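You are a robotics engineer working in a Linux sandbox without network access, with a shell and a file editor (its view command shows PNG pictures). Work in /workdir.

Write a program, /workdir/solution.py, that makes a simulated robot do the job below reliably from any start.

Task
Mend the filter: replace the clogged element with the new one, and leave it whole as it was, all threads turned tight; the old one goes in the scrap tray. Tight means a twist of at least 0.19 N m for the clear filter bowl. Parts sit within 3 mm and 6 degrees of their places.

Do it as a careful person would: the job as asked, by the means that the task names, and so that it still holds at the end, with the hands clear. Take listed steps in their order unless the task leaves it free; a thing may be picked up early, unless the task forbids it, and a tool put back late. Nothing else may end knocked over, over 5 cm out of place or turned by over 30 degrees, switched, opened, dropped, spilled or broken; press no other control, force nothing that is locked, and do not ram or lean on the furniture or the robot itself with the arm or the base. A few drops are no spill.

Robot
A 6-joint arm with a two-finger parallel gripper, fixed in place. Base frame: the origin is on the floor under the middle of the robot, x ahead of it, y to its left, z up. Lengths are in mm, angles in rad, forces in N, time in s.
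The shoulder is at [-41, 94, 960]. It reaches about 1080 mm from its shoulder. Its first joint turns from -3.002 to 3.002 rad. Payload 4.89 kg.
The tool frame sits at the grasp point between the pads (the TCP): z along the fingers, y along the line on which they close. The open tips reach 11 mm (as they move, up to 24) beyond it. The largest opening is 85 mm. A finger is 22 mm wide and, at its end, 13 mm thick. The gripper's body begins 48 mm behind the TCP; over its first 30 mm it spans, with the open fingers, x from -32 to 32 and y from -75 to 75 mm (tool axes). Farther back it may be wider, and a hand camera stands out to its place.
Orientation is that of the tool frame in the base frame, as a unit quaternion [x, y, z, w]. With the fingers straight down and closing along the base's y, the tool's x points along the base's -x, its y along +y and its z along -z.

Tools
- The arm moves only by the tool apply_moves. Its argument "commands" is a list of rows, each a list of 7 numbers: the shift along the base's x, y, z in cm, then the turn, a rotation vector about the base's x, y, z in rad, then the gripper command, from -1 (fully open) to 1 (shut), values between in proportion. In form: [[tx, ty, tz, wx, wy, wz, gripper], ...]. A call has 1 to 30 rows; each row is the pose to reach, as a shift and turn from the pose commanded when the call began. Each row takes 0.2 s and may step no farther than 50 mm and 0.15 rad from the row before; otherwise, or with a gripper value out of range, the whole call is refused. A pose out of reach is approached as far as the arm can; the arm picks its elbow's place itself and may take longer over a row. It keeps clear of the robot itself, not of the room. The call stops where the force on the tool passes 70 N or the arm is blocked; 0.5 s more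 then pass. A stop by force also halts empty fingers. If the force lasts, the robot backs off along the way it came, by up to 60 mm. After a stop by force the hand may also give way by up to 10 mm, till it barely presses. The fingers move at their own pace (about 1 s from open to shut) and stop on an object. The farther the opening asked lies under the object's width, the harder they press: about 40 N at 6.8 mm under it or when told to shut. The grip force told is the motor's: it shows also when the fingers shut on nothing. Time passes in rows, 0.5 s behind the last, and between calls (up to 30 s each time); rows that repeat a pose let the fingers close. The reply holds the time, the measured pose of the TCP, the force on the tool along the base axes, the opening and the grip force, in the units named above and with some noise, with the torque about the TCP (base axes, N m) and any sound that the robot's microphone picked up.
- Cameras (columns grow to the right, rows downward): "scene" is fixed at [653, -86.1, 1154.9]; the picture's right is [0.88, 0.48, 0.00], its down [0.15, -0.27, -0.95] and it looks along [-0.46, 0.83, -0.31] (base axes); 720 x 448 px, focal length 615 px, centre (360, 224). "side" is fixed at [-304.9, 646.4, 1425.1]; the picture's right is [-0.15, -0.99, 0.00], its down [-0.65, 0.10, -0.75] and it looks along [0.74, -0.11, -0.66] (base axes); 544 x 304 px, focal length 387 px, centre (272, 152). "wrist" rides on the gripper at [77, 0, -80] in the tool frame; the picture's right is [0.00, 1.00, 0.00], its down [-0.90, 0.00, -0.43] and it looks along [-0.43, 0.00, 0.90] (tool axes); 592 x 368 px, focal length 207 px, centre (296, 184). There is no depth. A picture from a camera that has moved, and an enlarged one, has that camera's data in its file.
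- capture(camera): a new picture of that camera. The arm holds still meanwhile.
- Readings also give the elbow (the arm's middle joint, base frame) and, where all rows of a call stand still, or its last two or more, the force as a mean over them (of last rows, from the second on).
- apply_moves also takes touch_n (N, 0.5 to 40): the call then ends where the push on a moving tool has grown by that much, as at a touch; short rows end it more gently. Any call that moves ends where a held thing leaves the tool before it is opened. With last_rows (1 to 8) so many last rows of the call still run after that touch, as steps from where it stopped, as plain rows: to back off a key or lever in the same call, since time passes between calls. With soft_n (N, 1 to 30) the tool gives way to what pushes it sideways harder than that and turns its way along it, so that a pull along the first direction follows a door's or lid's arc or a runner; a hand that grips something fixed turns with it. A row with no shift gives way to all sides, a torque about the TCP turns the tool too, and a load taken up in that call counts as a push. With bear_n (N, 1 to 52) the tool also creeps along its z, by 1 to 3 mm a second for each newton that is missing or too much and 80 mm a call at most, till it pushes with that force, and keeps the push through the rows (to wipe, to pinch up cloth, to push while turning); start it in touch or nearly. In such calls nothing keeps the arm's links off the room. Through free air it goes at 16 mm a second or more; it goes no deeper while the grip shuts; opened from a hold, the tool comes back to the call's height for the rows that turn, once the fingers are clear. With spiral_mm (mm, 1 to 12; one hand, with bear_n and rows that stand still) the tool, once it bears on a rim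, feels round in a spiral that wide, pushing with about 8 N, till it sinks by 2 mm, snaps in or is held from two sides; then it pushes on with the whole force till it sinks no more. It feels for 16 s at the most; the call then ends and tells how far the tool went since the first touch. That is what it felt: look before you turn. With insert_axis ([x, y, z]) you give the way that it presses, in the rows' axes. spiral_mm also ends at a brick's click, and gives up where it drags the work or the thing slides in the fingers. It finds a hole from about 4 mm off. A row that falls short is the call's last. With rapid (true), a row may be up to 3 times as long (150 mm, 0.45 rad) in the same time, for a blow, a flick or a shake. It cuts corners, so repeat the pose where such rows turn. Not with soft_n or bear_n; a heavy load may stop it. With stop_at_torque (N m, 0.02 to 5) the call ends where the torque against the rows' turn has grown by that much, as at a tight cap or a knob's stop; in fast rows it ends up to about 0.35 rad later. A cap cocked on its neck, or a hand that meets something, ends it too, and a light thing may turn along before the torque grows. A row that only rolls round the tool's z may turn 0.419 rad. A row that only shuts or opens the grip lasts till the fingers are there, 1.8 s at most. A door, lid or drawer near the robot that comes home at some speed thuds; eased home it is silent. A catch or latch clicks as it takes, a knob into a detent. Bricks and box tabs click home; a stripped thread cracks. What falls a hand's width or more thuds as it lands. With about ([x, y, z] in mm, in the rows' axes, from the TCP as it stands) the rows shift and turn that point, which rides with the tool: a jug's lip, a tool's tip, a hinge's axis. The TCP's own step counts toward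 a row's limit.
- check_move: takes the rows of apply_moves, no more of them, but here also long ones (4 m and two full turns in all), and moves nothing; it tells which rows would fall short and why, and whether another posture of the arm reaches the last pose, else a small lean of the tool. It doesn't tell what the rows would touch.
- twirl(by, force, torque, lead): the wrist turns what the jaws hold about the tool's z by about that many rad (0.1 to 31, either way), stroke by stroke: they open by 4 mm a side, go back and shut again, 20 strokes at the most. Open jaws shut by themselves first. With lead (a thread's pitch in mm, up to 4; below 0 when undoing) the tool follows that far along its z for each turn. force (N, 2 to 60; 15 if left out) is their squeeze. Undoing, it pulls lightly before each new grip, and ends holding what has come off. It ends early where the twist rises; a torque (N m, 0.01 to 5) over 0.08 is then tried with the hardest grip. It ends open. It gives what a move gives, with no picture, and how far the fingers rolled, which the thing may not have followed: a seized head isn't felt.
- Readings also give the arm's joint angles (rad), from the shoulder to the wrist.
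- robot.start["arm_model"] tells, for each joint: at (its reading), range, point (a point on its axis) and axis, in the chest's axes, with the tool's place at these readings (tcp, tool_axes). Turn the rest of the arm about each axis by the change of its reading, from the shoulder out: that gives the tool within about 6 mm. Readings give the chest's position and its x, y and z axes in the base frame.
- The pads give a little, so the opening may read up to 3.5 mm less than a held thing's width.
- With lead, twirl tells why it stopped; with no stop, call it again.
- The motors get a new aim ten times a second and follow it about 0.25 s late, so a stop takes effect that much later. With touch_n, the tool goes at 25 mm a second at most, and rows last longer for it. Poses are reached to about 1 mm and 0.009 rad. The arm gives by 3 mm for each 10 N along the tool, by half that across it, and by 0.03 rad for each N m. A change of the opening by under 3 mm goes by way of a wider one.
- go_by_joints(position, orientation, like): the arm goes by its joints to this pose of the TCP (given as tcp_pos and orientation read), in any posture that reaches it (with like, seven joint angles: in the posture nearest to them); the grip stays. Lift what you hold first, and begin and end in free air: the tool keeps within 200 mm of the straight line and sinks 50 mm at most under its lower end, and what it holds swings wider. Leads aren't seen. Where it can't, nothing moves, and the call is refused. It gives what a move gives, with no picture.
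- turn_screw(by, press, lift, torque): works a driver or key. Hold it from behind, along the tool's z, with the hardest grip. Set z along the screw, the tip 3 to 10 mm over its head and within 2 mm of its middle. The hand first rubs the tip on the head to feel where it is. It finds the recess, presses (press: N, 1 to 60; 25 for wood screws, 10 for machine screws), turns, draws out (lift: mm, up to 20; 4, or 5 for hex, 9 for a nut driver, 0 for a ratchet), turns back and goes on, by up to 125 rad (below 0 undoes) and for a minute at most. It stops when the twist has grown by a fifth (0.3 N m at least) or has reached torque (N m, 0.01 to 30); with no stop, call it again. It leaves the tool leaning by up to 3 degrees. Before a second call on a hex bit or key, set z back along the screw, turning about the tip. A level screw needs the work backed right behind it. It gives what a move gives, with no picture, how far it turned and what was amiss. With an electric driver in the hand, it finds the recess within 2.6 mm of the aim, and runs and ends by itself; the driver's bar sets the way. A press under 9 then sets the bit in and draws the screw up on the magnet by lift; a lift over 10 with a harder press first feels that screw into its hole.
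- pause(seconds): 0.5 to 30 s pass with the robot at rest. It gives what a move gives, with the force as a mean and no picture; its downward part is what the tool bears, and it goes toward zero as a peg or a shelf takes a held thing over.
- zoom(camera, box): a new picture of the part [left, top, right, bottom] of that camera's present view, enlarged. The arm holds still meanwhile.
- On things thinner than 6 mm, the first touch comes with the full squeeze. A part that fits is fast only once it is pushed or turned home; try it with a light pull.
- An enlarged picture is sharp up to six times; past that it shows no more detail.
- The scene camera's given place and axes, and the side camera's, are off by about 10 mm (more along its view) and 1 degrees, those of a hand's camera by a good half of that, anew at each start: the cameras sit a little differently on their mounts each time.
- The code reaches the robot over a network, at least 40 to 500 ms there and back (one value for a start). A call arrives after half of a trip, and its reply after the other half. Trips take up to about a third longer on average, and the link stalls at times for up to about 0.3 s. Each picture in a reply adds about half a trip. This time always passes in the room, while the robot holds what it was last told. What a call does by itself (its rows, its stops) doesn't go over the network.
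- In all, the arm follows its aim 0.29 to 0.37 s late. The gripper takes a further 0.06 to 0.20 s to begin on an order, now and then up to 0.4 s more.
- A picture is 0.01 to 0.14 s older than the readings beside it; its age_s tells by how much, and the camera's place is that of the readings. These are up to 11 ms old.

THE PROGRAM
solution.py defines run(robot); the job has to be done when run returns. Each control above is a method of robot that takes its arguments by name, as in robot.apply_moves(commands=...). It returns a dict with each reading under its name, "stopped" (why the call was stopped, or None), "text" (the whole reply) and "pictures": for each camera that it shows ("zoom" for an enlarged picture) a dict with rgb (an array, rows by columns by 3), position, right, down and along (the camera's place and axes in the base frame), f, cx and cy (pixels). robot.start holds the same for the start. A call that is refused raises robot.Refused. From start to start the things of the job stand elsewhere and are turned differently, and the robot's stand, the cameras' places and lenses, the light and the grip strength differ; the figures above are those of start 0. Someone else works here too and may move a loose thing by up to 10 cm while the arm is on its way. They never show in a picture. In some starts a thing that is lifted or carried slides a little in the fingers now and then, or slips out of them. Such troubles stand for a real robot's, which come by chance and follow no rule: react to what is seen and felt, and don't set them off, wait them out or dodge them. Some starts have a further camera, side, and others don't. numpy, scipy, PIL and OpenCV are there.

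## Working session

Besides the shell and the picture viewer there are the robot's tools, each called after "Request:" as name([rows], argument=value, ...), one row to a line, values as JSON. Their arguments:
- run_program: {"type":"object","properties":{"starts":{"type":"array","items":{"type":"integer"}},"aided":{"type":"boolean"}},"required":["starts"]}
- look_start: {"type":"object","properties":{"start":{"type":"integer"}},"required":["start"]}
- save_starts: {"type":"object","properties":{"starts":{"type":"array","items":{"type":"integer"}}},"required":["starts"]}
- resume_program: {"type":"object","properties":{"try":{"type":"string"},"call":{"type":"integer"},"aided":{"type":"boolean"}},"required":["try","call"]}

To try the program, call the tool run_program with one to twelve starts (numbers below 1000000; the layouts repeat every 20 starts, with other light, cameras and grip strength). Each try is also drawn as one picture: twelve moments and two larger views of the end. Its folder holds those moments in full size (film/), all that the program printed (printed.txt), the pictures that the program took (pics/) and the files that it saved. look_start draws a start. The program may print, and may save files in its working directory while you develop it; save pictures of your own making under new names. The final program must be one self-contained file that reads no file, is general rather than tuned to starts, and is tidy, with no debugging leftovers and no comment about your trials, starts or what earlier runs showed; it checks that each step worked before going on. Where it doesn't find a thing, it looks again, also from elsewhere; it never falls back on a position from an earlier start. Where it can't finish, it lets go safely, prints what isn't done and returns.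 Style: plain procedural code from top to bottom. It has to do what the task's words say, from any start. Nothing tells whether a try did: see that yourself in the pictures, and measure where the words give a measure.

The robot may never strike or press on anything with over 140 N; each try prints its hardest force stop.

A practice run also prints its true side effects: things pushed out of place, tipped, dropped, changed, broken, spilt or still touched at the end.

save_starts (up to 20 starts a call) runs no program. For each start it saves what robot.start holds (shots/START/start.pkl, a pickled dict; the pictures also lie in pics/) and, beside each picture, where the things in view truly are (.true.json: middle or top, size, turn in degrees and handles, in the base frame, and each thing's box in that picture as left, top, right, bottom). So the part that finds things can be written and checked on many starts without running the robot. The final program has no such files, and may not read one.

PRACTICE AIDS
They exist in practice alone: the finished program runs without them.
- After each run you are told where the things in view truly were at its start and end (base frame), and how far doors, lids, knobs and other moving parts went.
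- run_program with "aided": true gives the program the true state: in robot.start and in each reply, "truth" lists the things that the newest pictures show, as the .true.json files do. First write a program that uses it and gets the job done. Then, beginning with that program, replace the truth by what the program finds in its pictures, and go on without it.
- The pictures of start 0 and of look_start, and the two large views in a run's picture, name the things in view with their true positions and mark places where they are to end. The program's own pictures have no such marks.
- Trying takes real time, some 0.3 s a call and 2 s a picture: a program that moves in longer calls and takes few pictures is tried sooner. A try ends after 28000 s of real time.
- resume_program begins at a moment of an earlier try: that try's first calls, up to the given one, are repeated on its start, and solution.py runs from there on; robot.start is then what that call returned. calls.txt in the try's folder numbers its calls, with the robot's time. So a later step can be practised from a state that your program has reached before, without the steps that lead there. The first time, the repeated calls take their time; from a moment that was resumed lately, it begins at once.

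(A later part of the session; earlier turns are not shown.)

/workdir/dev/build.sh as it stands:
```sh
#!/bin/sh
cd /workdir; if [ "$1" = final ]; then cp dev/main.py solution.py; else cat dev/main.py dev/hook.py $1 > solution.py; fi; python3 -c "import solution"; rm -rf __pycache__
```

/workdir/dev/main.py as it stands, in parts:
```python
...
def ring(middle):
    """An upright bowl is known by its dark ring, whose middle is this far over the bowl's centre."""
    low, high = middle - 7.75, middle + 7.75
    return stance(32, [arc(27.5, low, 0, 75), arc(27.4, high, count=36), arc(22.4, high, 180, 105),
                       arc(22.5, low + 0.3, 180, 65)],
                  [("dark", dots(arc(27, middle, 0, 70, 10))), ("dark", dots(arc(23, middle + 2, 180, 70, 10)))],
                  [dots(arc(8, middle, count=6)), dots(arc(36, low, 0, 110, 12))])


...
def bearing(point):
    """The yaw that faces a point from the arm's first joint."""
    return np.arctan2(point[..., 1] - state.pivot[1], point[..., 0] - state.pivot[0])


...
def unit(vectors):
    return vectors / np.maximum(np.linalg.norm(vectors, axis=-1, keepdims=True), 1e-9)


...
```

```bash
cd /workdir; sed -n 330,660p dev/main.py
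```

```text
# ---------------------------------------------------------------- matching parts to pictures

def plane(height):
    """The bench map's cells, at a height over the bench."""
    return np.dstack([GRID, np.full(GRID.shape[:2], state.bench + height)])


def lay(view, centres, axes, points):
    """The pixels of a part's points, for each of many poses."""
    sideways = unit(np.cross(axes, view["eye"] - centres))
    return project(view, centres[:, None] + points @ np.stack([np.cross(sideways, axes), sideways, axes], 1))


def upright(places):
    centres = np.atleast_2d(places)[:, :3]
    return centres, np.broadcast_to(UP, centres.shape)


def on_its_side(places):
    """A lying part's place is its centre and, fourth, the heading from its top to its foot."""
    places = np.atleast_2d(places)
    return places[:, :3], -heading(places[:, 3])


def paint_score(view, centres, axes, paint):
    """How well each pose has the right colours in the right places (0 to 1)."""
    shares = [sample(view[colour], lay(view, centres, axes, points)).mean(1) for colour, points in paint]
    return np.prod(np.add(shares, 0.02), 0) ** (1 / len(paint))


def edge_tensor(view, sigma):
    r, g, b = np.moveaxis(np.log(view["rgb"].astype(np.float32) + 20), 2, 0)
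    image = cv2.GaussianBlur(np.dstack([(r + g + b) / 3, 1.5 * (r - g), 1.5 * (b - g)]), (0, 0), sigma)
    gx, gy = (cv2.Sobel(image, -1, *order) * (sigma / 8) for order in ((1, 0), (0, 1)))
    return (gx * gx).sum(2), (gx * gy).sum(2), (gy * gy).sum(2)


def edge_score(view, tensor, centres, axes, outline):
    """How well edges run along the outline at each pose: 2 to 4 at a match, under about 1 elsewhere."""
    pixels = lay(view, centres, axes, outline.reshape(-1, 3))
    tx, ty = np.moveaxis(unit(pixels[:, 1::2] - pixels[:, ::2]), 2, 0)
    xx, xy, yy = (sample(part, pixels[:, ::2]) for part in tensor)
    across = xx * ty * ty - 2 * xy * tx * ty + yy * tx * tx
    return np.log((4e-4 + across) / (4e-4 + 0.5 * (xx + yy - across))).mean(1)


def fit(view, outline, poses, start, span, scale):
    """Search from coarse to fine for the parameters whose pose puts the outline on edges.

    poses turns rows of parameters into centres and axes. Each parameter is searched within its span
    of start; its scale is the change that shifts the outline by about a millimetre.
    """
    best, scale = np.array(start, float), np.array(scale, float)
    pixels_per_mm = view["f"] / in_camera(view, poses(best[None])[0][0])[2]
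    reach = np.round(np.array(span) / scale / 1.3).astype(int)
    for blur, step, rounds in ((1.0, 1.3, 1), (0.5, 0.5, 6), (0.3, 0.15, 6)):
        tensor = edge_tensor(view, max(1.0, blur * pixels_per_mm))
        for _ in range(rounds):
            steps = np.array(list(itertools.product(*[range(-n, n + 1) for n in reach])))
            scores = edge_score(view, tensor, *poses(best + steps * step * scale), outline)
            best = best + steps[scores.argmax()] * step * scale
            reach = np.minimum(reach, 2)
            if np.abs(steps[scores.argmax()]).max() < 2:
                break
    return best, scores.max()


def likely_places(view, looks):
    """The few places where a thing resting in one way best matches its colours, each with its score."""
    centres = plane(looks.height).reshape(-1, 3)
    centres = centres[in_picture(view, centres) & (np.linalg.norm(centres[:, :2] - state.pivot, axis=1) < 1050)]
    poses = on_its_side if looks.lies else upright
    scores = np.array([paint_score(view, *poses(np.c_[centres, bearing(centres) + turn]), looks.paint + looks.surround)
                       for turn in looks.turns])
    places = []
    while len(places) < 3 and scores.size and scores.max() > 0.55:
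        turn, cell = np.unravel_index(scores.argmax(), scores.shape)
        centre = centres[cell]
        places.append((scores.max(), np.r_[centre, bearing(centre) + looks.turns[turn]] if looks.lies else centre))
        scores[:, np.linalg.norm(centres - centre, axis=1) < 35] = 0
    return places


def places_to_look(first):
    """The given place, then the nearest places all over the mat."""
    yield first
    visited = [first[:2]]
    for _ in range(7):
        cells = GRID[state.mat_seen | state.free]
        cells = cells[np.abs(np.linalg.norm(cells - state.pivot, axis=1) - 650) < 250]
        cells = cells[np.linalg.norm(cells[:, None] - visited, axis=2).min(1) > 170]
        if len(cells):
            visited.append(cells[np.linalg.norm(cells - first[:2], axis=1).argmin()])
            yield visited[-1]


# ---------------------------------------------------------------- finding things

def match(looks, place, span):
    """Take a close look at a place. Returns how well a thing resting in that way fits, and exactly where."""
    view = close_view(place[:3])
    poses = on_its_side if looks.lies else upright
    spans, scales = (span, span, 0, 0.3)[:len(place)], (1, 1, 1, 0.04)[:len(place)]
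    place, edges = fit(view, looks.outline, poses, place, spans, scales)
    colours = paint_score(view, *poses(place), looks.paint)[0]
    return edges * np.interp(colours, (0.5, 0.75), (0, 1)), place


def locate(part, centre, span=9, least=1.5):
    """The exact centre of a part that stands about there, or None if it does not."""
    score, centre = match(part.standing, centre, span)
    if score > least:
        return centre


def in_tray(point):
    return "tray" in state.last_place and np.linalg.norm(point[:2] - state.last_place["tray"]) < 58


def search(part):
    """Look for a loose part, first where it was last known to be. Returns how it rests, and its place."""
    for place in places_to_look(state.last_place.get(part.name, state.seat)):
        view = overview(place)
        finds = []
        for looks in [part.standing] + (part.fallen if state.attempt else []):
            for _, guess in likely_places(view, looks):
                guess[2] += TRAY_FLOOR * in_tray(guess)
                finds.append((*match(looks, guess, 12), looks))
        score, place, looks = max(finds, key=lambda find: find[0], default=(0, None, None))
        if score > 1.5:
            state.last_place[part.name] = place[:3]
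            return looks, place
    raise Trouble(f"the {part.name} is not to be found")


def look_at_seat():
    """Hover over the filter, with the fingers open."""
    set_fingers(BOWL.opening)
    travel(at_height(state.seat, TRAVEL), bearing(state.seat) + ASIDE[state.attempt])


def seated(part):
    """The element's centre if it sits on the filter's seat, else None."""
    look_at_seat()
    centre = locate(part, state.seat + part.half * UP, span=4, least=1.9)
    if centre is not None and np.linalg.norm((centre - state.seat)[:2]) < 2.8:
        return centre


def bowl_height():
    """How high the bowl's lower rim is over the seat, or None if the bowl is not on the filter."""
    look_at_seat()
    centre = state.seat + (BOWL.half + 3) * UP
    centre, score = fit(close_view(centre), RING_FRONT, upright, centre, (0, 0, 9), (1, 1, 1))
    if score > 1.6:
        return centre[2] - BOWL.half - state.seat[2]


def red_patch(view):
    """The largest red patch at the height of the tray's rim, as a rectangle of map cells, or None."""
    red = (sample(view["red"], project(view, plane(TRAY_RIM))) > 0.5).astype(np.uint8)
    red = cv2.morphologyEx(red, cv2.MORPH_OPEN, np.ones((3, 3), np.uint8))
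    red[~cells_near(state.seat, 500)] = 0
    patches = cv2.findContours(red, cv2.RETR_EXTERNAL, cv2.CHAIN_APPROX_NONE)[0]
    patches = [patch for patch in patches if cv2.contourArea(patch) * CELL ** 2 > 1500]
    if patches:
        corners = cv2.boxPoints(cv2.minAreaRect(max(patches, key=cv2.contourArea)))
        return corners * CELL + GRID[0, 0]


def find_tray():
    """The scrap tray's middle and the direction of its long side."""
    for place in places_to_look(state.last_place.get("tray", state.seat)):
        for _ in range(3):
            corners = red_patch(overview(place, -20))
            if corners is None:
                break
            short, long = sorted(np.diff(corners[:3], axis=0), key=np.linalg.norm)
            whole = abs(np.linalg.norm(long) - 120) < 20 and abs(np.linalg.norm(short) - 100) < 20
            from_above = np.linalg.norm(corners.mean(0) - place[:2]) < 40
            place = corners.mean(0)
            if whole and from_above:
                state.last_place["tray"] = place
                return place, unit(long)
    raise Trouble("the scrap tray is not to be found")


def cells_near(points, distance):
    """The cells of the bench map that lie within a distance of any of the points."""
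    return np.linalg.norm(GRID[:, :, None] - np.atleast_2d(points)[:, :2], axis=3).min(2) < distance


def map_value(values, points):
    return sample(values, (points - GRID[0, 0]) / CELL + 0.5)


def clearance(blocked):
    """The distance from each cell of the bench map to the nearest blocked one."""
    blocked = cv2.morphologyEx(blocked.astype(np.uint8), cv2.MORPH_OPEN, np.ones((2, 2), np.uint8))
    return cv2.distanceTransform(1 - blocked, cv2.DIST_L2, 5) * CELL


def free_spot():
    """A place on the mat near the filter, well within reach and well away from other things."""
    room = clearance(~state.free)
    reach = np.linalg.norm(GRID - state.pivot, axis=2)
    merit = 4 * np.minimum(room, 90) - np.linalg.norm(GRID - state.seat[:2], axis=2) - 0.3 * reach
    merit[(room < 55) | (reach > 800) | (reach < 400)] = -np.inf
    if np.isinf(merit.max()):
        raise Trouble("no free place is in sight")
    return GRID.reshape(-1, 2)[merit.argmax()]


def place_for_leaning_hand():
    """A free spot, and a yaw at which the hand can lie low beside it with the most room."""
    spot, room = free_spot(), clearance(~state.free)

    def room_for_hand(yaw):
        return map_value(room, spot + np.outer([60, 120, 180, 240], heading(yaw)[:2])).clip(0, 80).sum()

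    yaws = bearing(spot) + np.outer([1, -1], [1.6, 2.0, 1.2, 2.4]).T.ravel()
    for yaw in sorted(yaws, key=room_for_hand, reverse=True):
        if reachable([at_height(spot, height) for height in (TRAVEL, 25)], yaw, SLANT - np.pi / 2):
            return spot, yaw
    raise Trouble("there is no room to turn a part over")


# ---------------------------------------------------------------- picking up and setting down

def finger_places(part, centre, yaw):
    """Where the open fingers and their knuckles come down beside a part."""
    return centre[:2] + np.outer([-1.7, -1, 1, 1.7], heading(yaw + np.pi / 2)[:2]) * (part.opening / 2 + 10)


def choose_grasp(part, centre):
    """The yaw with most room for the fingers, and the least pitch at which the arm reaches."""
    top = centre + part.half * UP
    hidden = np.linspace(0, 2 * part.half / (state.eye - top)[2], 3)[:, None] * (top - state.eye) + centre
    room = clearance(state.bumped | state.seen & ~state.free & ~cells_near(hidden, 1.25 * part.radius + 10))

    def merit(turn):
        fingers = finger_places(part, centre, bearing(centre) + turn)
        return min(map_value(room, fingers).min(), 30) - 2 * abs(turn)

    turns = sorted(np.radians(np.arange(-90, 91, 15)), key=merit, reverse=True)
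    way = [at_height(centre, TRAVEL + 5), centre + part.grip * UP]
    for turn, pitch in [(turns[0], 0)] + [(0, lean) for lean in (0.15, 0.3, 0.45, 0.6)]:
        yaw = bearing(centre) + turn
        if reachable(way, yaw, pitch):
            return yaw, pitch
    raise Trouble(f"the {part.name} is out of reach")


def close_on(part):
    set_fingers(0)
    if not part.width - 4.5 < state.reading["finger_gap"] < part.width + 5.5:
        raise Trouble(f"the fingers did not close on the {part.name}")


def check_hold():
    """Measure how far the held part hangs under the TCP, and at which pitch of the hand it is upright."""
    position, rotation = tool_frame()

    def poses(rows):
        axes = rotation.apply(np.c_[-np.sin(rows[:, 1]), np.zeros(len(rows)), -np.cos(rows[:, 1])])
        return position - axes * rows[:, :1], axes

    start = np.array([state.held.grip + 9, state.lean])
    view = close_view(poses(start[None])[0][0] + 10 * UP)
    (hang, lean), score = fit(view, state.held.standing.outline, poses, start, (24, 0.45), (1, 0.03))
    if score < 1.4:
        raise Trouble(f"the {state.held.name} does not sit properly in the fingers")
    state.hang = hang
    if abs(lean - state.lean) > 0.06:
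        state.lean = lean


def lift(part):
    """Take up a standing part that has been gripped."""
    state.held, state.hang, state.lean = part, part.grip, hand()[2]
    rise()
    check_hold()


def pick(part, centre):
    """Come down on a standing part, looking on the way, and lift it. False if it is no longer there."""
    yaw, pitch = choose_grasp(part, centre)
    grip = part.half - 3 if in_tray(centre) else part.grip      # the fingertips stay over the tray's rim
    set_fingers(part.opening)
    travel(at_height(centre, TRAVEL), yaw, pitch)
    for height in (None, part.half + 28, grip):
        if height and move(centre + height * UP, yaw, pitch, step=5, touch_n=8):
            state.bumped |= cells_near(finger_places(part, centre, yaw), 10)
            raise Trouble(f"the fingers met something near the {part.name}")
        centre = locate(part, centre)
        if centre is None:
            return False
    settle(centre + grip * UP, yaw, pitch)
    close_on(part)
    lift(part)
    return True


def turn_over(part, looks, place):
    """Grip a fallen part, give it a quarter turn toward upright and put it down on a free place."""
    if looks.lies:
        yaw = np.clip(place[3], bearing(place) - STROKE, bearing(place) + STROKE)
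        grip = place[:3] + (28 - looks.height) * UP - part.grip * heading(yaw)
    else:
        yaw, grip = choose_grasp(part, place)[0], place + 20 * UP
    spot, spot_yaw = place_for_leaning_hand()
    set_fingers(part.opening)
    travel(at_height(grip, TRAVEL), yaw, SLANT)
    if move(grip, yaw, SLANT, step=5, touch_n=8):
        state.bumped |= cells_near(finger_places(part, grip, yaw), 10)
        raise Trouble(f"the fingers met something near the {part.name}")
    close_on(part)
    state.held, state.hang, state.lean = part, part.grip, SLANT
    travel(at_height(spot, TRAVEL), spot_yaw, SLANT - np.pi / 2)
    state.last_place[part.name] = spot
    if not move(at_height(spot, 22), step=4, touch_n=4):
        raise Trouble(f"the {part.name} touched nothing")
    let_go()
    rise()


def fetch(part):
    """Find a loose part and pick it up: follow it if someone moves it, and right it if it has fallen over."""
    for _ in range(5):
        known = state.last_place.get(part.name)
```

```bash
cd /workdir; sed -n 660,960p dev/main.py; cat dev/hook.py; cat dev/drop.py
```

```text
        known = state.last_place.get(part.name)
        looks, place = search(part)
        if known is None or np.linalg.norm(place[:2] - known[:2]) > 25:
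            looks, place = search(part)
        if looks is not part.standing:
            turn_over(part, looks, place)
        elif pick(part, place):
            return
    raise Trouble(f"the {part.name} was not where it had been seen")


def carry_to(place, yaw):
    """Bring the held part over a place, upright, and check how it is held."""
    rise()
    state.last_place[state.held.name] = place
    move(np.r_[place[:2], hand()[0][2]], yaw, state.lean)
    check_hold()
    rise()


def held_foot():
    """The height of the held part's lower end."""
    return hand()[0][2] - state.hang - state.held.half


def lower_to(place, yaw, clear, force):
    """Lower the held part until it touches, taking fresh aim clear mm over the place."""
    foot = place + (state.hang + state.held.half) * UP
    if move(foot + clear * UP, yaw, state.lean, step=5, touch_n=force):
        return
    settle(foot + clear * UP, yaw, state.lean)
    if not move(foot - 10 * UP, yaw, state.lean, step=3, touch_n=force):
        raise Trouble(f"the {state.held.name} touched nothing")


def let_go():
    part, state.held = state.held, None
    set_fingers(part.opening)


def set_down(place, yaw, ground):
    """Stand the held part on the mat or in the red tray. False if the place turns out not to be clear."""
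    carry_to(place, yaw)
    view = wide_view()
    room = dots(*[arc(radius, 0, 0, 95, 10) for radius in (8, 18, state.held.radius + 12)])
    if paint_score(view, *upright(place), [(ground, room)])[0] < 0.85:
        return False
    lower_to(place, yaw, 25, 3)
    check_hold()
    if held_foot() > place[2] + 6:
        raise Trouble(f"the {state.held.name} came down on something")
    let_go()
    rise()
    return True


def park():
    """Stand the held part on a free place of the bench."""
    for _ in range(4):
        spot = free_spot()
        if set_down(at_height(spot, 0), bearing(spot), "mat"):
            return
        state.free[cells_near(spot, 20)] = False
    raise Trouble(f"there is no room for the {state.held.name}")


def free_hand():
    """Get the hand empty and up in the air, whatever has happened."""
    for put_down in (park, lambda: move(at_height(hand()[0], 30), step=5, touch_n=3)):
        with contextlib.suppress(Trouble, state.robot.Refused):
            if state.held:
                put_down()
    state.held = None
    with contextlib.suppress(Trouble, state.robot.Refused):
        if state.opening < NEW.opening:
            set_fingers(min(85, max(NEW.opening, state.reading["finger_gap"] + 20)))
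        rise()


# ---------------------------------------------------------------- the bowl's thread

def wrist_middle():
    """The yaw at which the wrist of the upright hand is in the middle of its range."""
    return state.reading["joint angles"][0]


def grip_bowl(yaw):
    """Take a new grip on the bowl on the filter."""
    set_fingers(BOWL.opening)
    twist(yaw - hand()[1])
    settle(state.seat + (THREAD_DEPTH / 2 + BOWL.half + BOWL.grip) * UP, yaw, 0)
    close_on(BOWL)


def unscrew():
    """Undo the bowl stroke by stroke until a light pull lifts it, and take it up."""
    for stroke in range(1, 7):
        grip_bowl(wrist_middle() - STROKE)
        for angle, step in ((0.5, 0.1), (2 * STROKE - 0.5, 0.35)):
            twist(angle, THREAD_PITCH * angle / (2 * np.pi), step)
        if stroke * 2 * STROKE > THREAD_TURN:
            position = hand()[0]
            if not move(position + 10 * UP, step=2, touch_n=10):
                lift(BOWL)
                return
            move(position)
    raise Trouble("the bowl does not come off")


def twist_felt():
    return state.reading["wrist_torque"][2]


def tighten():
    """Turn on in small steps. True once the twist is enough: over three readings, or clearly in one."""
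    felt = []
    while len(felt) < 20 and hand()[1] > wrist_middle() - STROKE - 0.1:
        twist(-0.05)
        felt.append(twist_felt())
        if felt[-1] > 1.4 * TIGHT or len(felt) >= 3 and np.mean(felt[-3:]) > TIGHT:
            return True
    return False


def screw_on():
    """Turn the bowl, which rests on its thread, all the way down and make it tight."""
    turned, snug = 0, False
    for _ in range(8):
        yaw = wrist_middle() + STROKE
        grip_bowl(yaw)
        if not snug:
            snug = twist(-2 * STROKE, step=0.2, bear_n=5, stop_at_torque=SNUG) or twist_felt() > SNUG
            turned += yaw - hand()[1]
        if snug:
            if turned < 0.7 * THREAD_TURN:
                raise Trouble("the bowl binds before it is down")
            if tighten():
                return
            snug = abs(twist_felt()) > SNUG
    raise Trouble("the bowl does not get tight")


# ---------------------------------------------------------------- the job

def solve_mount(sightings, cap):
    """The hand camera's true mount and the cap's true place, from views with the cap seen in each."""
    def misfit(values):
        errors = [values[:3] / 6, values[3:6] / 0.015]
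        for view, seen in sightings:
            expected, distance = in_camera(mounted(view, values[:6]), values[6:]), np.linalg.norm(seen)
            errors += [(unit(expected) - unit(seen)) * distance / 0.15, [(np.linalg.norm(expected) / distance - 1) / 0.01]]
        return np.concatenate(errors)

    solution = least_squares(misfit, np.r_[state.mount, cap], loss="soft_l1", x_scale=[1] * 3 + [0.01] * 3 + [1] * 3)
    return solution.x[:6], solution.x[6:]


def measure_filter(cap):
    """Look at the old element's cap from all round, to measure the filter and the hand camera's mount."""
    sightings, facing = [], bearing(cap)
    state.mount = np.zeros(6)
    for pose in (None, (0, 0.45, 80), (0.3, 0, 50), (-1.3, 0, 90), (-2.8, 0, 45), (-2.8, 0, -10)):
        if pose:
            turn, pitch, distance = pose
            position = cap - attitude(facing + turn, pitch).apply(distance * UP)
            if move(position, facing + turn, pitch, **(dict(step=5, touch_n=8) if distance < 0 else {})):
                raise Trouble("the fingers met the filter")
        view = close_view(cap)
        found, score = fit(view, FILTER.outline, upright, cap, (14, 14, 12 if pose else 28), (1, 1, 3))
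        if score < 1.5:
            return False
        sightings.append((view, in_camera(view, found)))
        state.mount, cap = solve_mount(sightings, found)
    state.seat = cap - 2 * OLD.half * UP
    state.bench = state.seat[2] - SEAT_HEIGHT
    return True


def find_filter():
    set_fingers(85)
    guesses = [(0, hand()[0])]
    for camera in state.robot.start["pictures"]:
        if camera != "wrist":
            view = fixed_view(camera)
            state.mat_seen |= sample(view["mat"], project(view, plane(0))) > 0.8
            guesses += likely_places(view, FILTER)
    guesses = [place for _, place in sorted(guesses, key=lambda guess: -guess[0])]
    for place in itertools.chain(guesses[:2], places_to_look(guesses[0])):
        view = overview(place)
        for _, cap in likely_places(view, FILTER):
            if measure_filter(cap):
                return
            if hand()[0][2] < state.bench + OVERVIEW - 10:
                break
    raise Trouble("the filter is not to be found")


def take_bowl_off():
    overview(state.seat, 70)
    if bowl_height() is not None:
        unscrew()
    elif BOWL.name in state.last_place:
        fetch(BOWL)
    else:
        raise Trouble("no bowl is seen on the filter")
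    park()


def scrap_old_element():
    middle, long_side = find_tray()
    centre = seated(OLD)
    if centre is None:
        if state.attempt > 2 and in_tray(search(OLD)[1]):
            return      # it has fallen into the tray, where the fingers cannot get at it
        fetch(OLD)
    elif not pick(OLD, centre):
        raise Trouble("the clogged element was lost from sight")
    yaw = bearing(middle)
    if abs(state.lean) < 0.1:
        yaw += (np.arctan2(long_side[1], long_side[0]) - yaw) % np.pi - np.pi / 2
    if not set_down(at_height(middle, TRAY_FLOOR), yaw, "red"):
        raise Trouble("the tray is no longer where it was seen")
    centre = locate(OLD, at_height(middle, TRAY_FLOOR + OLD.half))
    find_tray()
    if centre is None or not in_tray(centre):
        raise Trouble("the clogged element is not seen in the tray")


def fit_new_element():
    if seated(NEW) is not None:
        return
    fetch(NEW)
    yaw = bearing(state.seat)
    carry_to(state.seat, yaw)
    lower_to(state.seat, yaw, 40, 5)
    check_hold()
    if held_foot() > state.seat[2] + 4:
        send([row()] * 5, bear_n=8, spiral_mm=4, insert_axis=[0, 0, -1])
        check_hold()
    if held_foot() > state.seat[2] + 4:
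        raise Trouble("the new element does not go down on its seat")
    let_go()
    rise()
    if seated(NEW) is None:
        raise Trouble("the new element is not seen on its seat")


def put_bowl_on():
    if bowl_height() is not None:
        take_bowl_off()
    fit_new_element()
    fetch(BOWL)
    # The next grip is at right angles to this one, which centres the bowl both ways.
    yaw = bearing(state.seat) + STROKE - np.pi / 2
    carry_to(state.seat, yaw)
    lower_to(state.seat, yaw, 2 * NEW.half + 12, 4)
    if held_foot() > state.seat[2] + 40:
        raise Trouble("the bowl does not go down over the element")
    let_go()
    move(hand()[0], pitch=0)
    screw_on()
    height = bowl_height()
    if height is None or height > 3.2:
        raise Trouble("the bowl is not fully down")


def draw_back():
    overview(state.seat, 120)


def run(robot):
    start = robot.start
    vars(state).update(
        robot=robot, reading=start, opening=85, held=None, bench=BENCH_GUESS, mount=np.zeros(6), mat=None,
        last_place={}, pivot=np.add(start["chest position"], start["arm_model"]["point"][0])[:2],
        **{name: np.zeros(GRID.shape[:2], bool) for name in ("free", "seen", "mat_seen", "bumped")})
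    steps = [("find the filter", find_filter),
             ("take the bowl off", take_bowl_off),
             ("put the clogged element in the scrap tray", scrap_old_element),
             ("fit the new element", fit_new_element),
             ("screw the bowl on tight", put_bowl_on),
             ("draw the hand back", draw_back)]
    for index, (title, step) in enumerate(steps):
        for state.attempt in range(len(ASIDE)):
            try:
                step()
                break
            except (Trouble, robot.Refused) as trouble:
                print(f"While trying to {title}: {trouble}")
                free_hand()
        else:
            print("Not done:", "; ".join(title for title, _ in steps[index:]))
            return
    print("The filter is mended.")


# ======================= development log =======================
import pickle as _pickle, sys as _sys, traceback as _tb
LOG = []
def _stack():
    f = _sys._getframe(2); out = []
    while f and f.f_code.co_name != '_run':
        if not f.f_code.co_name.startswith(('_', '<')) and f.f_code.co_name not in ('call', 'run'): out.append(f.f_code.co_name)
        f = f.f_back
    return '/'.join(out[::-1])
_call, _fit, _paint, _likely, _run0 = call, fit, paint_score, likely_places, run
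def call(control, **kw):
    r = _call(control, **kw)
    e = {k: v for k, v in r.items() if k != 'pictures'}; e.update(name=control, kw=kw, tag=_stack(), mount=state.mount.copy(), bench=state.bench)
    e['pics'] = {c: dict(p) for c, p in r['pictures'].items()}; e['notes'] = []
    LOG.append(e); return r
def fit(view, outline, poses, start, span, scale):
    b, s = _fit(view, outline, poses, start, span, scale); LOG[-1]['notes'].append(('fit', np.array(start), b, s)); return b, s
def paint_score(view, centres, axes, paint):
    s = _paint(view, centres, axes, paint)
    if len(s) == 1: LOG[-1]['notes'].append(('paint', s[0]))
    return s
def likely_places(*a):
    r = _likely(*a); LOG[-1]['notes'].append(('likely', r)); return r
def _ti(self, msg):
    Exception.__init__(self, msg); LOG[-1]['notes'].append(('trouble', msg))
Trouble.__init__ = _ti
def run(robot):
    try: _run0(robot)
    finally:
        first = dict(robot.start); first['final'] = {k: v for k, v in vars(state).items() if k not in ('robot', 'reading', 'held')}
        _pickle.dump([first] + LOG, open('log.pkl', 'wb'))

# ---- experiment: let the held part slip out at random moments
_rng = np.random.default_rng(); _call2 = call; _drops = []
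def _call3(control, **kw):
    dropped = False
    if control == 'apply_moves' and state.held and len(_drops) < 2 and 'bear_n' not in kw:
        rows = np.array(kw['commands']); n = len(rows)
        if np.abs(rows[:, :3]).max() > 1.5 and n <= 20 and _rng.random() < (0.45 if np.abs(rows[:, :2]).max() > 3 else 0.03):
            k = _rng.integers(0, max(1, n - 1)); rows = rows[:k + 4]; rows = np.array(list(rows) + [rows[-1]] * (k + 8 - len(rows)))
            rows[k:k + 3, 6] = 1 - 2 * (state.held.width + 7) / 85
            kw['commands'] = rows.tolist(); dropped = state.held.name; p0 = hand()[0]
    r = _call2(control, **kw)
    if dropped:
        _drops.append(1); tag = LOG[-1]['tag']
        _call2('apply_moves', commands=[row(), row()]); t = _call2('capture', camera='scene').get('truth', []) + _call2('capture', camera='wrist').get('truth', [])
        t = [(x['centre'], x['tilt']) for x in t if dropped in x['name']][:1]
        print('DROP', dropped, tag.split('/')[-4:-2], k, n, np.round(p0 + rows[k, :3] * 10 - state.seat), '->', [(np.round(c - state.seat), a) for c, a in t])
        r = dict(r, finger_gap=state.reading['finger_gap'])
    return r
call = _call3
```

```bash
cd /workdir; cp dev/main.py dev/main_v2.py; python3 - <<'E'
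p='dev/main.py'; s=open(p).read()
def rep(a,b):
    global s
    assert s.count(a)==1,(a,s.count(a)); s=s.replace(a,b)
rep('"""An upright bowl is known by its dark ring, whose middle is this far over the bowl\'s centre."""',
    '"""A bowl on either end is known by its dark ring, whose middle is this far over the bowl\'s centre."""')
rep('    yaws = bearing(spot) + np.outer([1, -1], [1.6, 2.0, 1.2, 2.4]).T.ravel()\n',
    '    yaws = [bearing(spot) + side * turn for turn in (1.6, 2.0, 1.2, 2.4) for side in (1, -1)]\n')
rep('''            errors += [(unit(expected) - unit(seen)) * distance / 0.15, [(np.linalg.norm(expected) / distance - 1) / 0.01]]
''','''            errors.append((unit(expected) - unit(seen)) * distance / 0.15)
            errors.append([(np.linalg.norm(expected) / distance - 1) / 0.01])
''')
rep('''        yaw += (np.arctan2(long_side[1], long_side[0]) - yaw) % np.pi - np.pi / 2
''','''        # The fingers open along the tray's long side, where they have most room.
        yaw += (np.arctan2(long_side[1], long_side[0]) - yaw) % np.pi - np.pi / 2
''')
open(p,'w').write(s)
E
awk 'length>120{print FILENAME": "FNR": "length}' dev/main.py; python3 -m pyflakes dev/main.py 2>&1 | head; dev/build.sh dev/drop.py; tail -3 solution.py
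```

```text
python3.13: No module named pyflakes
        r = dict(r, finger_gap=state.reading['finger_gap'])
    return r
call = _call3
```

Request:
run_program(starts=[60,61,62,63,64,65,66,67,68,69,70,71], aided=true)

```text
start 60: the program ran to its end; ended at 351 s after 238 calls; force stops 0; side effects: none; picture: runs/020_start60/film.png
truly, at the start (base frame, mm): new element middle [112.0, 707.0, 767.0], turned 103.0 degrees; clear filter bowl middle [340.0, 685.0, 804.0], turned 0.0 degrees; clogged element middle [340.0, 685.0, 799.0], turned 0.0 degrees; scrap tray top [525.0, 625.0, 744.0], turned 0.0 degrees
truly, at the end (base frame, mm): new element middle [340.0, 685.0, 799.0], turned 83.0 degrees; clear filter bowl middle [340.0, 685.0, 804.0], turned -8.0 degrees; clogged element middle [524.0, 623.0, 771.0], turned 109.0 degrees; scrap tray top [525.0, 625.0, 744.0], turned 0.0 degrees; scrap tray middle [525.0, 625.0, 755.0], turned 0.0 degrees
DROP bowl ['set_down', 'carry_to'] 6 19 [-32. -33. 131.] -> [(array([-47., -47., 123.]), 1)]
DROP clogged element ['set_down', 'carry_to'] 2 5 [111. -36. 107.] -> [(array([101., -34.,  -5.]), 0)]
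While trying to put the clogged element in the scrap tray: the clogged element left the fingers
The filter is mended.

start 61: the program ran to its end; ended at 265 s after 192 calls; force stops 0; side effects: none; picture: runs/020_start61/film.png
truly, at the start (base frame, mm): new element middle [312.0, 749.0, 767.0], turned -28.0 degrees; clear filter bowl middle [440.0, 735.0, 804.0], turned 0.0 degrees; clogged element middle [440.0, 735.0, 799.0], turned 0.0 degrees; scrap tray top [625.0, 675.0, 744.0], turned 0.0 degrees
truly, at the end (base frame, mm): new element middle [441.0, 735.0, 799.0], turned -22.0 degrees; clear filter bowl middle [440.0, 735.0, 804.0], turned -13.0 degrees; clogged element middle [625.0, 674.0, 771.0], turned 20.0 degrees; scrap tray top [625.0, 675.0, 744.0], turned 0.0 degrees; scrap tray middle [625.0, 675.0, 755.0], turned 0.0 degrees
The filter is mended.

start 62: the program ran to its end; ended at 440 s after 288 calls; force stops 0; side effects: none; picture: runs/020_start62/film.png
truly, at the start (base frame, mm): new element middle [497.0, 409.0, 767.0], turned -103.0 degrees; clear filter bowl middle [440.0, 535.0, 804.0], turned 0.0 degrees; clogged element middle [440.0, 535.0, 799.0], turned 0.0 degrees; scrap tray top [625.0, 475.0, 744.0], turned 0.0 degrees
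truly, at the end (base frame, mm): new element middle [441.0, 535.0, 799.0], turned -110.0 degrees; clear filter bowl middle [440.0, 535.0, 804.0], turned -77.0 degrees; clogged element middle [625.0, 475.0, 771.0], turned 15.0 degrees; scrap tray top [625.0, 475.0, 744.0], turned 0.0 degrees; scrap tray middle [625.0, 475.0, 755.0], turned 0.0 degrees
DROP bowl ['set_down', 'carry_to'] 6 19 [-35. -30. 131.] -> [(array([-155., -123.,   -6.]), 93)]
While trying to take the bowl off: the bowl left the fingers
DROP bowl ['travel', 'rise'] 5 7 [-145. -116.  112.] -> [(array([-168., -108.,   -6.]), 93)]
While trying to take the bowl off: the bowl left the fingers
The filter is mended.

start 63: the program ran to its end; ended at 411 s after 375 calls; force stops 0; side effects: none; picture: runs/020_start63/film.png
truly, at the start (base frame, mm): new element middle [388.0, 620.0, 767.0], turned 97.0 degrees; clear filter bowl middle [540.0, 535.0, 804.0], turned 0.0 degrees; clogged element middle [540.0, 535.0, 799.0], turned 0.0 degrees; scrap tray top [725.0, 475.0, 744.0], turned 0.0 degrees; orange suction cup middle [50.0, 565.0, 762.0], turned -90.0 degrees; thick washer middle [27.0, 502.0, 759.0], turned 0.0 degrees; wooden parts board middle [-25.0, 535.0, 749.0], turned 0.0 degrees
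truly, at the end (base frame, mm): new element middle [388.0, 620.0, 767.0], turned 97.0 degrees; clear filter bowl middle [569.0, 423.0, 772.0], turned 81.0 degrees; clogged element middle [599.0, 509.0, 771.0], turned 31.0 degrees; scrap tray top [725.0, 475.0, 744.0], turned 0.0 degrees; scrap tray middle [725.0, 475.0, 755.0], turned 0.0 degrees
DROP bowl ['set_down', 'carry_to'] 17 19 [-87. -79. 131.] -> [(array([-92., -83.,   1.]), 0)]
While trying to take the bowl off: the bowl left the fingers
DROP clogged element ['set_down', 'carry_to'] 3 8 [ 92. -30. 106.] -> [(array([ 59., -26.,  -0.]), 45)]
While trying to put the clogged element in the scrap tray: the clogged element left the fingers
While trying to put the clogged element in the scrap tray: the clogged element is not to be found
While trying to put the clogged element in the scrap tray: the clogged element is not to be found
While trying to put the clogged element in the scrap tray: the clogged element is not to be found
While trying to put the clogged element in the scrap tray: the clogged element is not to be found
While trying to put the clogged element in the scrap tray: the fingers met something near the clogged element
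Not done: put the clogged element in the scrap tray; fit the new element; screw the bowl on tight; draw the hand back

start 64: the program ran to its end; ended at 276 s after 204 calls; force stops 0; side effects: none; picture: runs/020_start64/film.png
truly, at the start (base frame, mm): new element middle [214.0, 594.0, 767.0], turned 174.0 degrees; clear filter bowl middle [390.0, 735.0, 804.0], turned 0.0 degrees; clogged element middle [390.0, 735.0, 799.0], turned 0.0 degrees; scrap tray top [575.0, 675.0, 744.0], turned 0.0 degrees; thick washer middle [-123.0, 702.0, 759.0], turned 0.0 degrees; orange suction cup middle [-100.0, 765.0, 762.0], turned -90.0 degrees
truly, at the end (base frame, mm): new element middle [391.0, 735.0, 799.0], turned 164.0 degrees; clear filter bowl middle [390.0, 735.0, 804.0], turned -14.0 degrees; clogged element middle [574.0, 674.0, 771.0], turned 24.0 degrees; scrap tray top [575.0, 675.0, 744.0], turned 0.0 degrees; scrap tray middle [575.0, 675.0, 755.0], turned 0.0 degrees
The filter is mended.

start 65: the program ran to its end; ended at 528 s after 372 calls; force stops 0; side effects: none; picture: runs/020_start65/film.png
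truly, at the start (base frame, mm): new element middle [430.0, 601.0, 767.0], turned 115.0 degrees; clear filter bowl middle [540.0, 585.0, 804.0], turned 0.0 degrees; clogged element middle [540.0, 585.0, 799.0], turned 0.0 degrees; scrap tray top [454.0, 459.0, 744.0], turned -3.0 degrees; scrap tray middle [454.0, 459.0, 755.0], turned -3.0 degrees; orange suction cup middle [50.0, 615.0, 762.0], turned -90.0 degrees; thick washer middle [27.0, 552.0, 759.0], turned 0.0 degrees
truly, at the end (base frame, mm): new element middle [540.0, 585.0, 799.0], turned 125.0 degrees; clear filter bowl middle [540.0, 585.0, 804.0], turned 25.0 degrees; clogged element middle [455.0, 458.0, 771.0], turned 111.0 degrees; scrap tray top [454.0, 459.0, 744.0], turned -3.0 degrees; scrap tray middle [454.0, 459.0, 755.0], turned -3.0 degrees
DROP bowl ['set_down', 'carry_to'] 13 20 [ 61. -70. 132.] -> [(array([ 61., -71.,   0.]), 0)]
While trying to take the bowl off: the bowl left the fingers
While trying to take the bowl off: the bowl was not where it had been seen
DROP bowl ['set_down', 'carry_to'] 8 13 [-130.  -33.  132.] -> [(array([-122.,  -36.,    0.]), 0)]
While trying to take the bowl off: the bowl left the fingers
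The filter is mended.

start 66: the program ran to its end; ended at 585 s after 312 calls; force stops 0; side effects: none; picture: runs/020_start66/film.png
truly, at the start (base frame, mm): new element middle [488.0, 463.0, 767.0], turned 5.0 degrees; clear filter bowl middle [490.0, 585.0, 804.0], turned 0.0 degrees; clogged element middle [490.0, 585.0, 799.0], turned 0.0 degrees; scrap tray top [675.0, 525.0, 744.0], turned 0.0 degrees
truly, at the end (base frame, mm): new element middle [490.0, 585.0, 799.0], turned -51.0 degrees; clear filter bowl middle [490.0, 585.0, 804.0], turned -143.0 degrees; clogged element middle [675.0, 523.0, 771.0], turned 21.0 degrees; scrap tray top [675.0, 525.0, 744.0], turned 0.0 degrees; scrap tray middle [675.0, 525.0, 755.0], turned 0.0 degrees
DROP bowl ['lift', 'rise'] 1 4 [ 0. -1. 93.] -> [(array([ 0., -0., 37.]), 0)]
While trying to take the bowl off: the bowl left the fingers
While trying to take the bowl off: the arm was stopped: stopped in row 6: the held thing left the tool; the commanded pose is now the measured one
DROP bowl ['put_bowl_on', 'carry_to'] 2 9 [-62. -57. 131.] -> [(array([-11., -86.,  -5.]), 93)]
While trying to screw the bowl on tight: the bowl left the fingers
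The filter is mended.

start 67: the program ran to its end; ended at 325 s after 246 calls; force stops 0; side effects: none; picture: runs/020_start67/film.png
truly, at the start (base frame, mm): new element middle [364.0, 657.0, 767.0], turned 163.0 degrees; clear filter bowl middle [340.0, 535.0, 804.0], turned 0.0 degrees; clogged element middle [340.0, 535.0, 799.0], turned 0.0 degrees; scrap tray top [525.0, 475.0, 744.0], turned 0.0 degrees; scrap tray middle [525.0, 475.0, 755.0], turned 0.0 degrees
truly, at the end (base frame, mm): new element middle [340.0, 534.0, 799.0], turned -169.0 degrees; clear filter bowl middle [340.0, 535.0, 804.0], turned -10.0 degrees; clogged element middle [526.0, 474.0, 771.0], turned 68.0 degrees; scrap tray top [525.0, 475.0, 744.0], turned 0.0 degrees; scrap tray middle [525.0, 475.0, 755.0], turned 0.0 degrees
DROP clogged element ['set_down', 'carry_to'] 3 5 [149. -47. 108.] -> [(array([166., -49.,  -1.]), 0)]
While trying to put the clogged element in the scrap tray: the clogged element left the fingers
The filter is mended.

start 68: the program ran to its end; ended at 417 s after 280 calls; force stops 0; side effects: none; picture: runs/020_start68/film.png
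truly, at the start (base frame, mm): new element middle [353.0, 556.0, 767.0], turned 158.0 degrees; clear filter bowl middle [540.0, 585.0, 804.0], turned 0.0 degrees; clogged element middle [540.0, 585.0, 799.0], turned 0.0 degrees; scrap tray top [725.0, 525.0, 744.0], turned 0.0 degrees; thick washer middle [27.0, 552.0, 759.0], turned 0.0 degrees; orange suction cup middle [50.0, 615.0, 762.0], turned -90.0 degrees
truly, at the end (base frame, mm): new element middle [541.0, 585.0, 799.0], turned -131.0 degrees; clear filter bowl middle [540.0, 585.0, 804.0], turned -23.0 degrees; clogged element middle [726.0, 524.0, 771.0], turned 17.0 degrees; scrap tray top [725.0, 525.0, 744.0], turned 0.0 degrees; scrap tray middle [725.0, 525.0, 755.0], turned 0.0 degrees
DROP new element ['fit_new_element', 'carry_to'] 1 5 [-112.  -17.  107.] -> [(array([-85., -15., -16.]), 90)]
While trying to fit the new element: the new element left the fingers
DROP new element ['turn_over', 'travel'] 17 20 [-28. -62. 112.] -> [(array([-40., -79., -15.]), 90)]
While trying to fit the new element: the new element left the fingers
The filter is mended.

start 69: the program ran to its end; ended at 500 s after 347 calls; force stops 0; side effects: none; picture: runs/020_start69/film.png
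truly, at the start (base frame, mm): new element middle [436.0, 496.0, 767.0], turned 137.0 degrees; clear filter bowl middle [390.0, 635.0, 804.0], turned 0.0 degrees; clogged element middle [390.0, 635.0, 799.0], turned 0.0 degrees; scrap tray top [575.0, 575.0, 744.0], turned 0.0 degrees
truly, at the end (base frame, mm): new element middle [390.0, 635.0, 799.0], turned 87.0 degrees; clear filter bowl middle [390.0, 635.0, 804.0], turned -77.0 degrees; clogged element middle [574.0, 577.0, 771.0], turned 27.0 degrees; scrap tray top [575.0, 575.0, 744.0], turned 0.0 degrees; scrap tray middle [575.0, 575.0, 755.0], turned 0.0 degrees
DROP bowl ['set_down', 'carry_to'] 12 19 [-53. -68. 148.] -> [(array([-52., -64.,  -1.]), 0)]
While trying to take the bowl off: the bowl left the fingers
DROP bowl ['set_down', 'carry_to'] 2 7 [-65. -85. 131.] -> [(array([-167.,  -63.,   -1.]), 180)]
While trying to take the bowl off: the bowl left the fingers
The filter is mended.

start 70: the program ran to its end; ended at 258 s after 200 calls; force stops 0; side effects: vf old was dropped, not set down; picture: runs/020_start70/film.png
truly, at the start (base frame, mm): new element middle [459.0, 451.0, 767.0], turned 123.0 degrees; clear filter bowl middle [490.0, 535.0, 804.0], turned 0.0 degrees; clogged element middle [490.0, 535.0, 799.0], turned 0.0 degrees; scrap tray top [675.0, 475.0, 744.0], turned 0.0 degrees; scrap tray middle [675.0, 475.0, 755.0], turned 0.0 degrees
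truly, at the end (base frame, mm): new element middle [459.0, 451.0, 767.0], turned 123.0 degrees; clear filter bowl middle [365.0, 477.0, 772.0], turned 99.0 degrees; clogged element middle [553.0, 503.0, 757.0], turned 89.0 degrees; scrap tray top [675.0, 475.0, 744.0], turned 0.0 degrees; scrap tray middle [675.0, 475.0, 755.0], turned 0.0 degrees
DROP clogged element ['set_down', 'carry_to'] 0 15 [ 11.  -4. 108.] -> [(array([ 0., -0., 29.]), 0)]
While trying to put the clogged element in the scrap tray: the clogged element left the fingers
DROP clogged element ['set_down', 'carry_to'] 3 5 [148. -48. 107.] -> [(array([ 63., -32., -13.]), 90)]
While trying to put the clogged element in the scrap tray: the clogged element left the fingers
While trying to put the clogged element in the scrap tray: the fingers met something near the clogged element
While trying to put the clogged element in the scrap tray: the fingers met something near the clogged element
While trying to put the clogged element in the scrap tray: the fingers met something near the clogged element
While trying to put the clogged element in the scrap tray: the fingers met something near the clogged element
Not done: put the clogged element in the scrap tray; fit the new element; screw the bowl on tight; draw the hand back

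start 71: the program ran to its end; ended at 332 s after 217 calls; force stops 0; side effects: none; picture: runs/020_start71/film.png
truly, at the start (base frame, mm): new element middle [372.0, 715.0, 767.0], turned -43.0 degrees; clear filter bowl middle [490.0, 635.0, 804.0], turned 0.0 degrees; clogged element middle [490.0, 635.0, 799.0], turned 0.0 degrees; scrap tray top [675.0, 575.0, 744.0], turned 0.0 degrees; orange suction cup middle [0.0, 665.0, 762.0], turned -90.0 degrees; thick washer middle [-23.0, 602.0, 759.0], turned 0.0 degrees
truly, at the end (base frame, mm): new element middle [490.0, 635.0, 799.0], turned -50.0 degrees; clear filter bowl middle [490.0, 635.0, 804.0], turned -16.0 degrees; clogged element middle [674.0, 575.0, 771.0], turned 19.0 degrees; scrap tray top [675.0, 575.0, 744.0], turned 0.0 degrees; scrap tray middle [675.0, 575.0, 755.0], turned 0.0 degrees
The filter is mended.
```

```bash
cd /workdir; cat dev/show.py; cat dev/logs.py; ls runs/020_start63 runs/020_start63/film
```

```text
import sys; sys.path.insert(0,'dev')
from logs import *
np.set_printoptions(precision=1, suppress=True, linewidth=220)
L=load(sys.argv[1]); lo=int(sys.argv[2]) if len(sys.argv)>2 else 0; hi=int(sys.argv[3]) if len(sys.argv)>3 else 10**6
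full=len(sys.argv)>4
for i,e in enumerate(L[1:],1):
    if not lo<=i<=hi: continue
    if not(e['notes'] or e['stopped'] or full): continue
    n=[]
    for x in e['notes']:
        if x[0]=='fit': n.append('fit %s s=%.2f'%(np.array2string(x[2],precision=2),x[3]))
        elif x[0]=='paint': n.append('p=%.2f'%x[1])
        elif x[0]=='likely': n.append(' '.join('%.2f@%s'%(s,c[:2].astype(int)) for s,c in x[1]))
        else: n.append('!! '+x[1])
    tag='/'.join(e['tag'].split('/')[-4:])
    print(i, e['time'], tag, np.array(e['tcp_pos']), 'g',e['finger_gap'], ' '.join(n), ('STOP '+e['stopped'][:60]) if e['stopped'] else '', ('tq %.2f f %s'%(e['wrist_torque'][2],np.array(e['contact_force']))) if full and 'wrist_torque' in e else '')
import pickle, glob, numpy as np, cv2
from PIL import Image, ImageDraw
def load(d):
    L = pickle.load(open(d+'/log.pkl','rb')); last = L[0]
    for e in L[1:]:
        if 'tcp_pos' in e: last = e
        else:
            for k in ('time','tcp_pos','orientation','finger_gap','gripper_force','contact_force'): e[k] = last[k]
    return L
def pics(L, tag=None):
    for e in L[1:]:
        if e['pics'] and (tag is None or (e['tag'] or '').startswith(tag)):
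            yield e, list(e['pics'].values())[0]
def mont(ims, out, cols, scale=1.0, labels=None):
    ims = [Image.fromarray(np.ascontiguousarray(i)) for i in ims]
    ims = [i.resize((int(i.width*scale), int(i.height*scale)), Image.LANCZOS) for i in ims]
    w = max(i.width for i in ims); h = max(i.height for i in ims)
    W = Image.new('RGB', (w*cols, h*((len(ims)+cols-1)//cols))); d = ImageDraw.Draw(W)
    for k,i in enumerate(ims):
        W.paste(i, ((k%cols)*w, (k//cols)*h))
        if labels: d.text(((k%cols)*w+3, (k//cols)*h+3), str(labels[k]), fill=(255,255,0))
    W.save(out)
runs/020_start63:
calls.txt
film
film.png
log.pkl
pics
printed.txt
solution.py

runs/020_start63/film:
00_0s.png
01_20s.png
02_44s.png
03_67s.png
04_92s.png
05_115s.png
06_151s.png
07_179s.png
08_226s.png
09_282s.png
10_349s.png
11_411s.png
```

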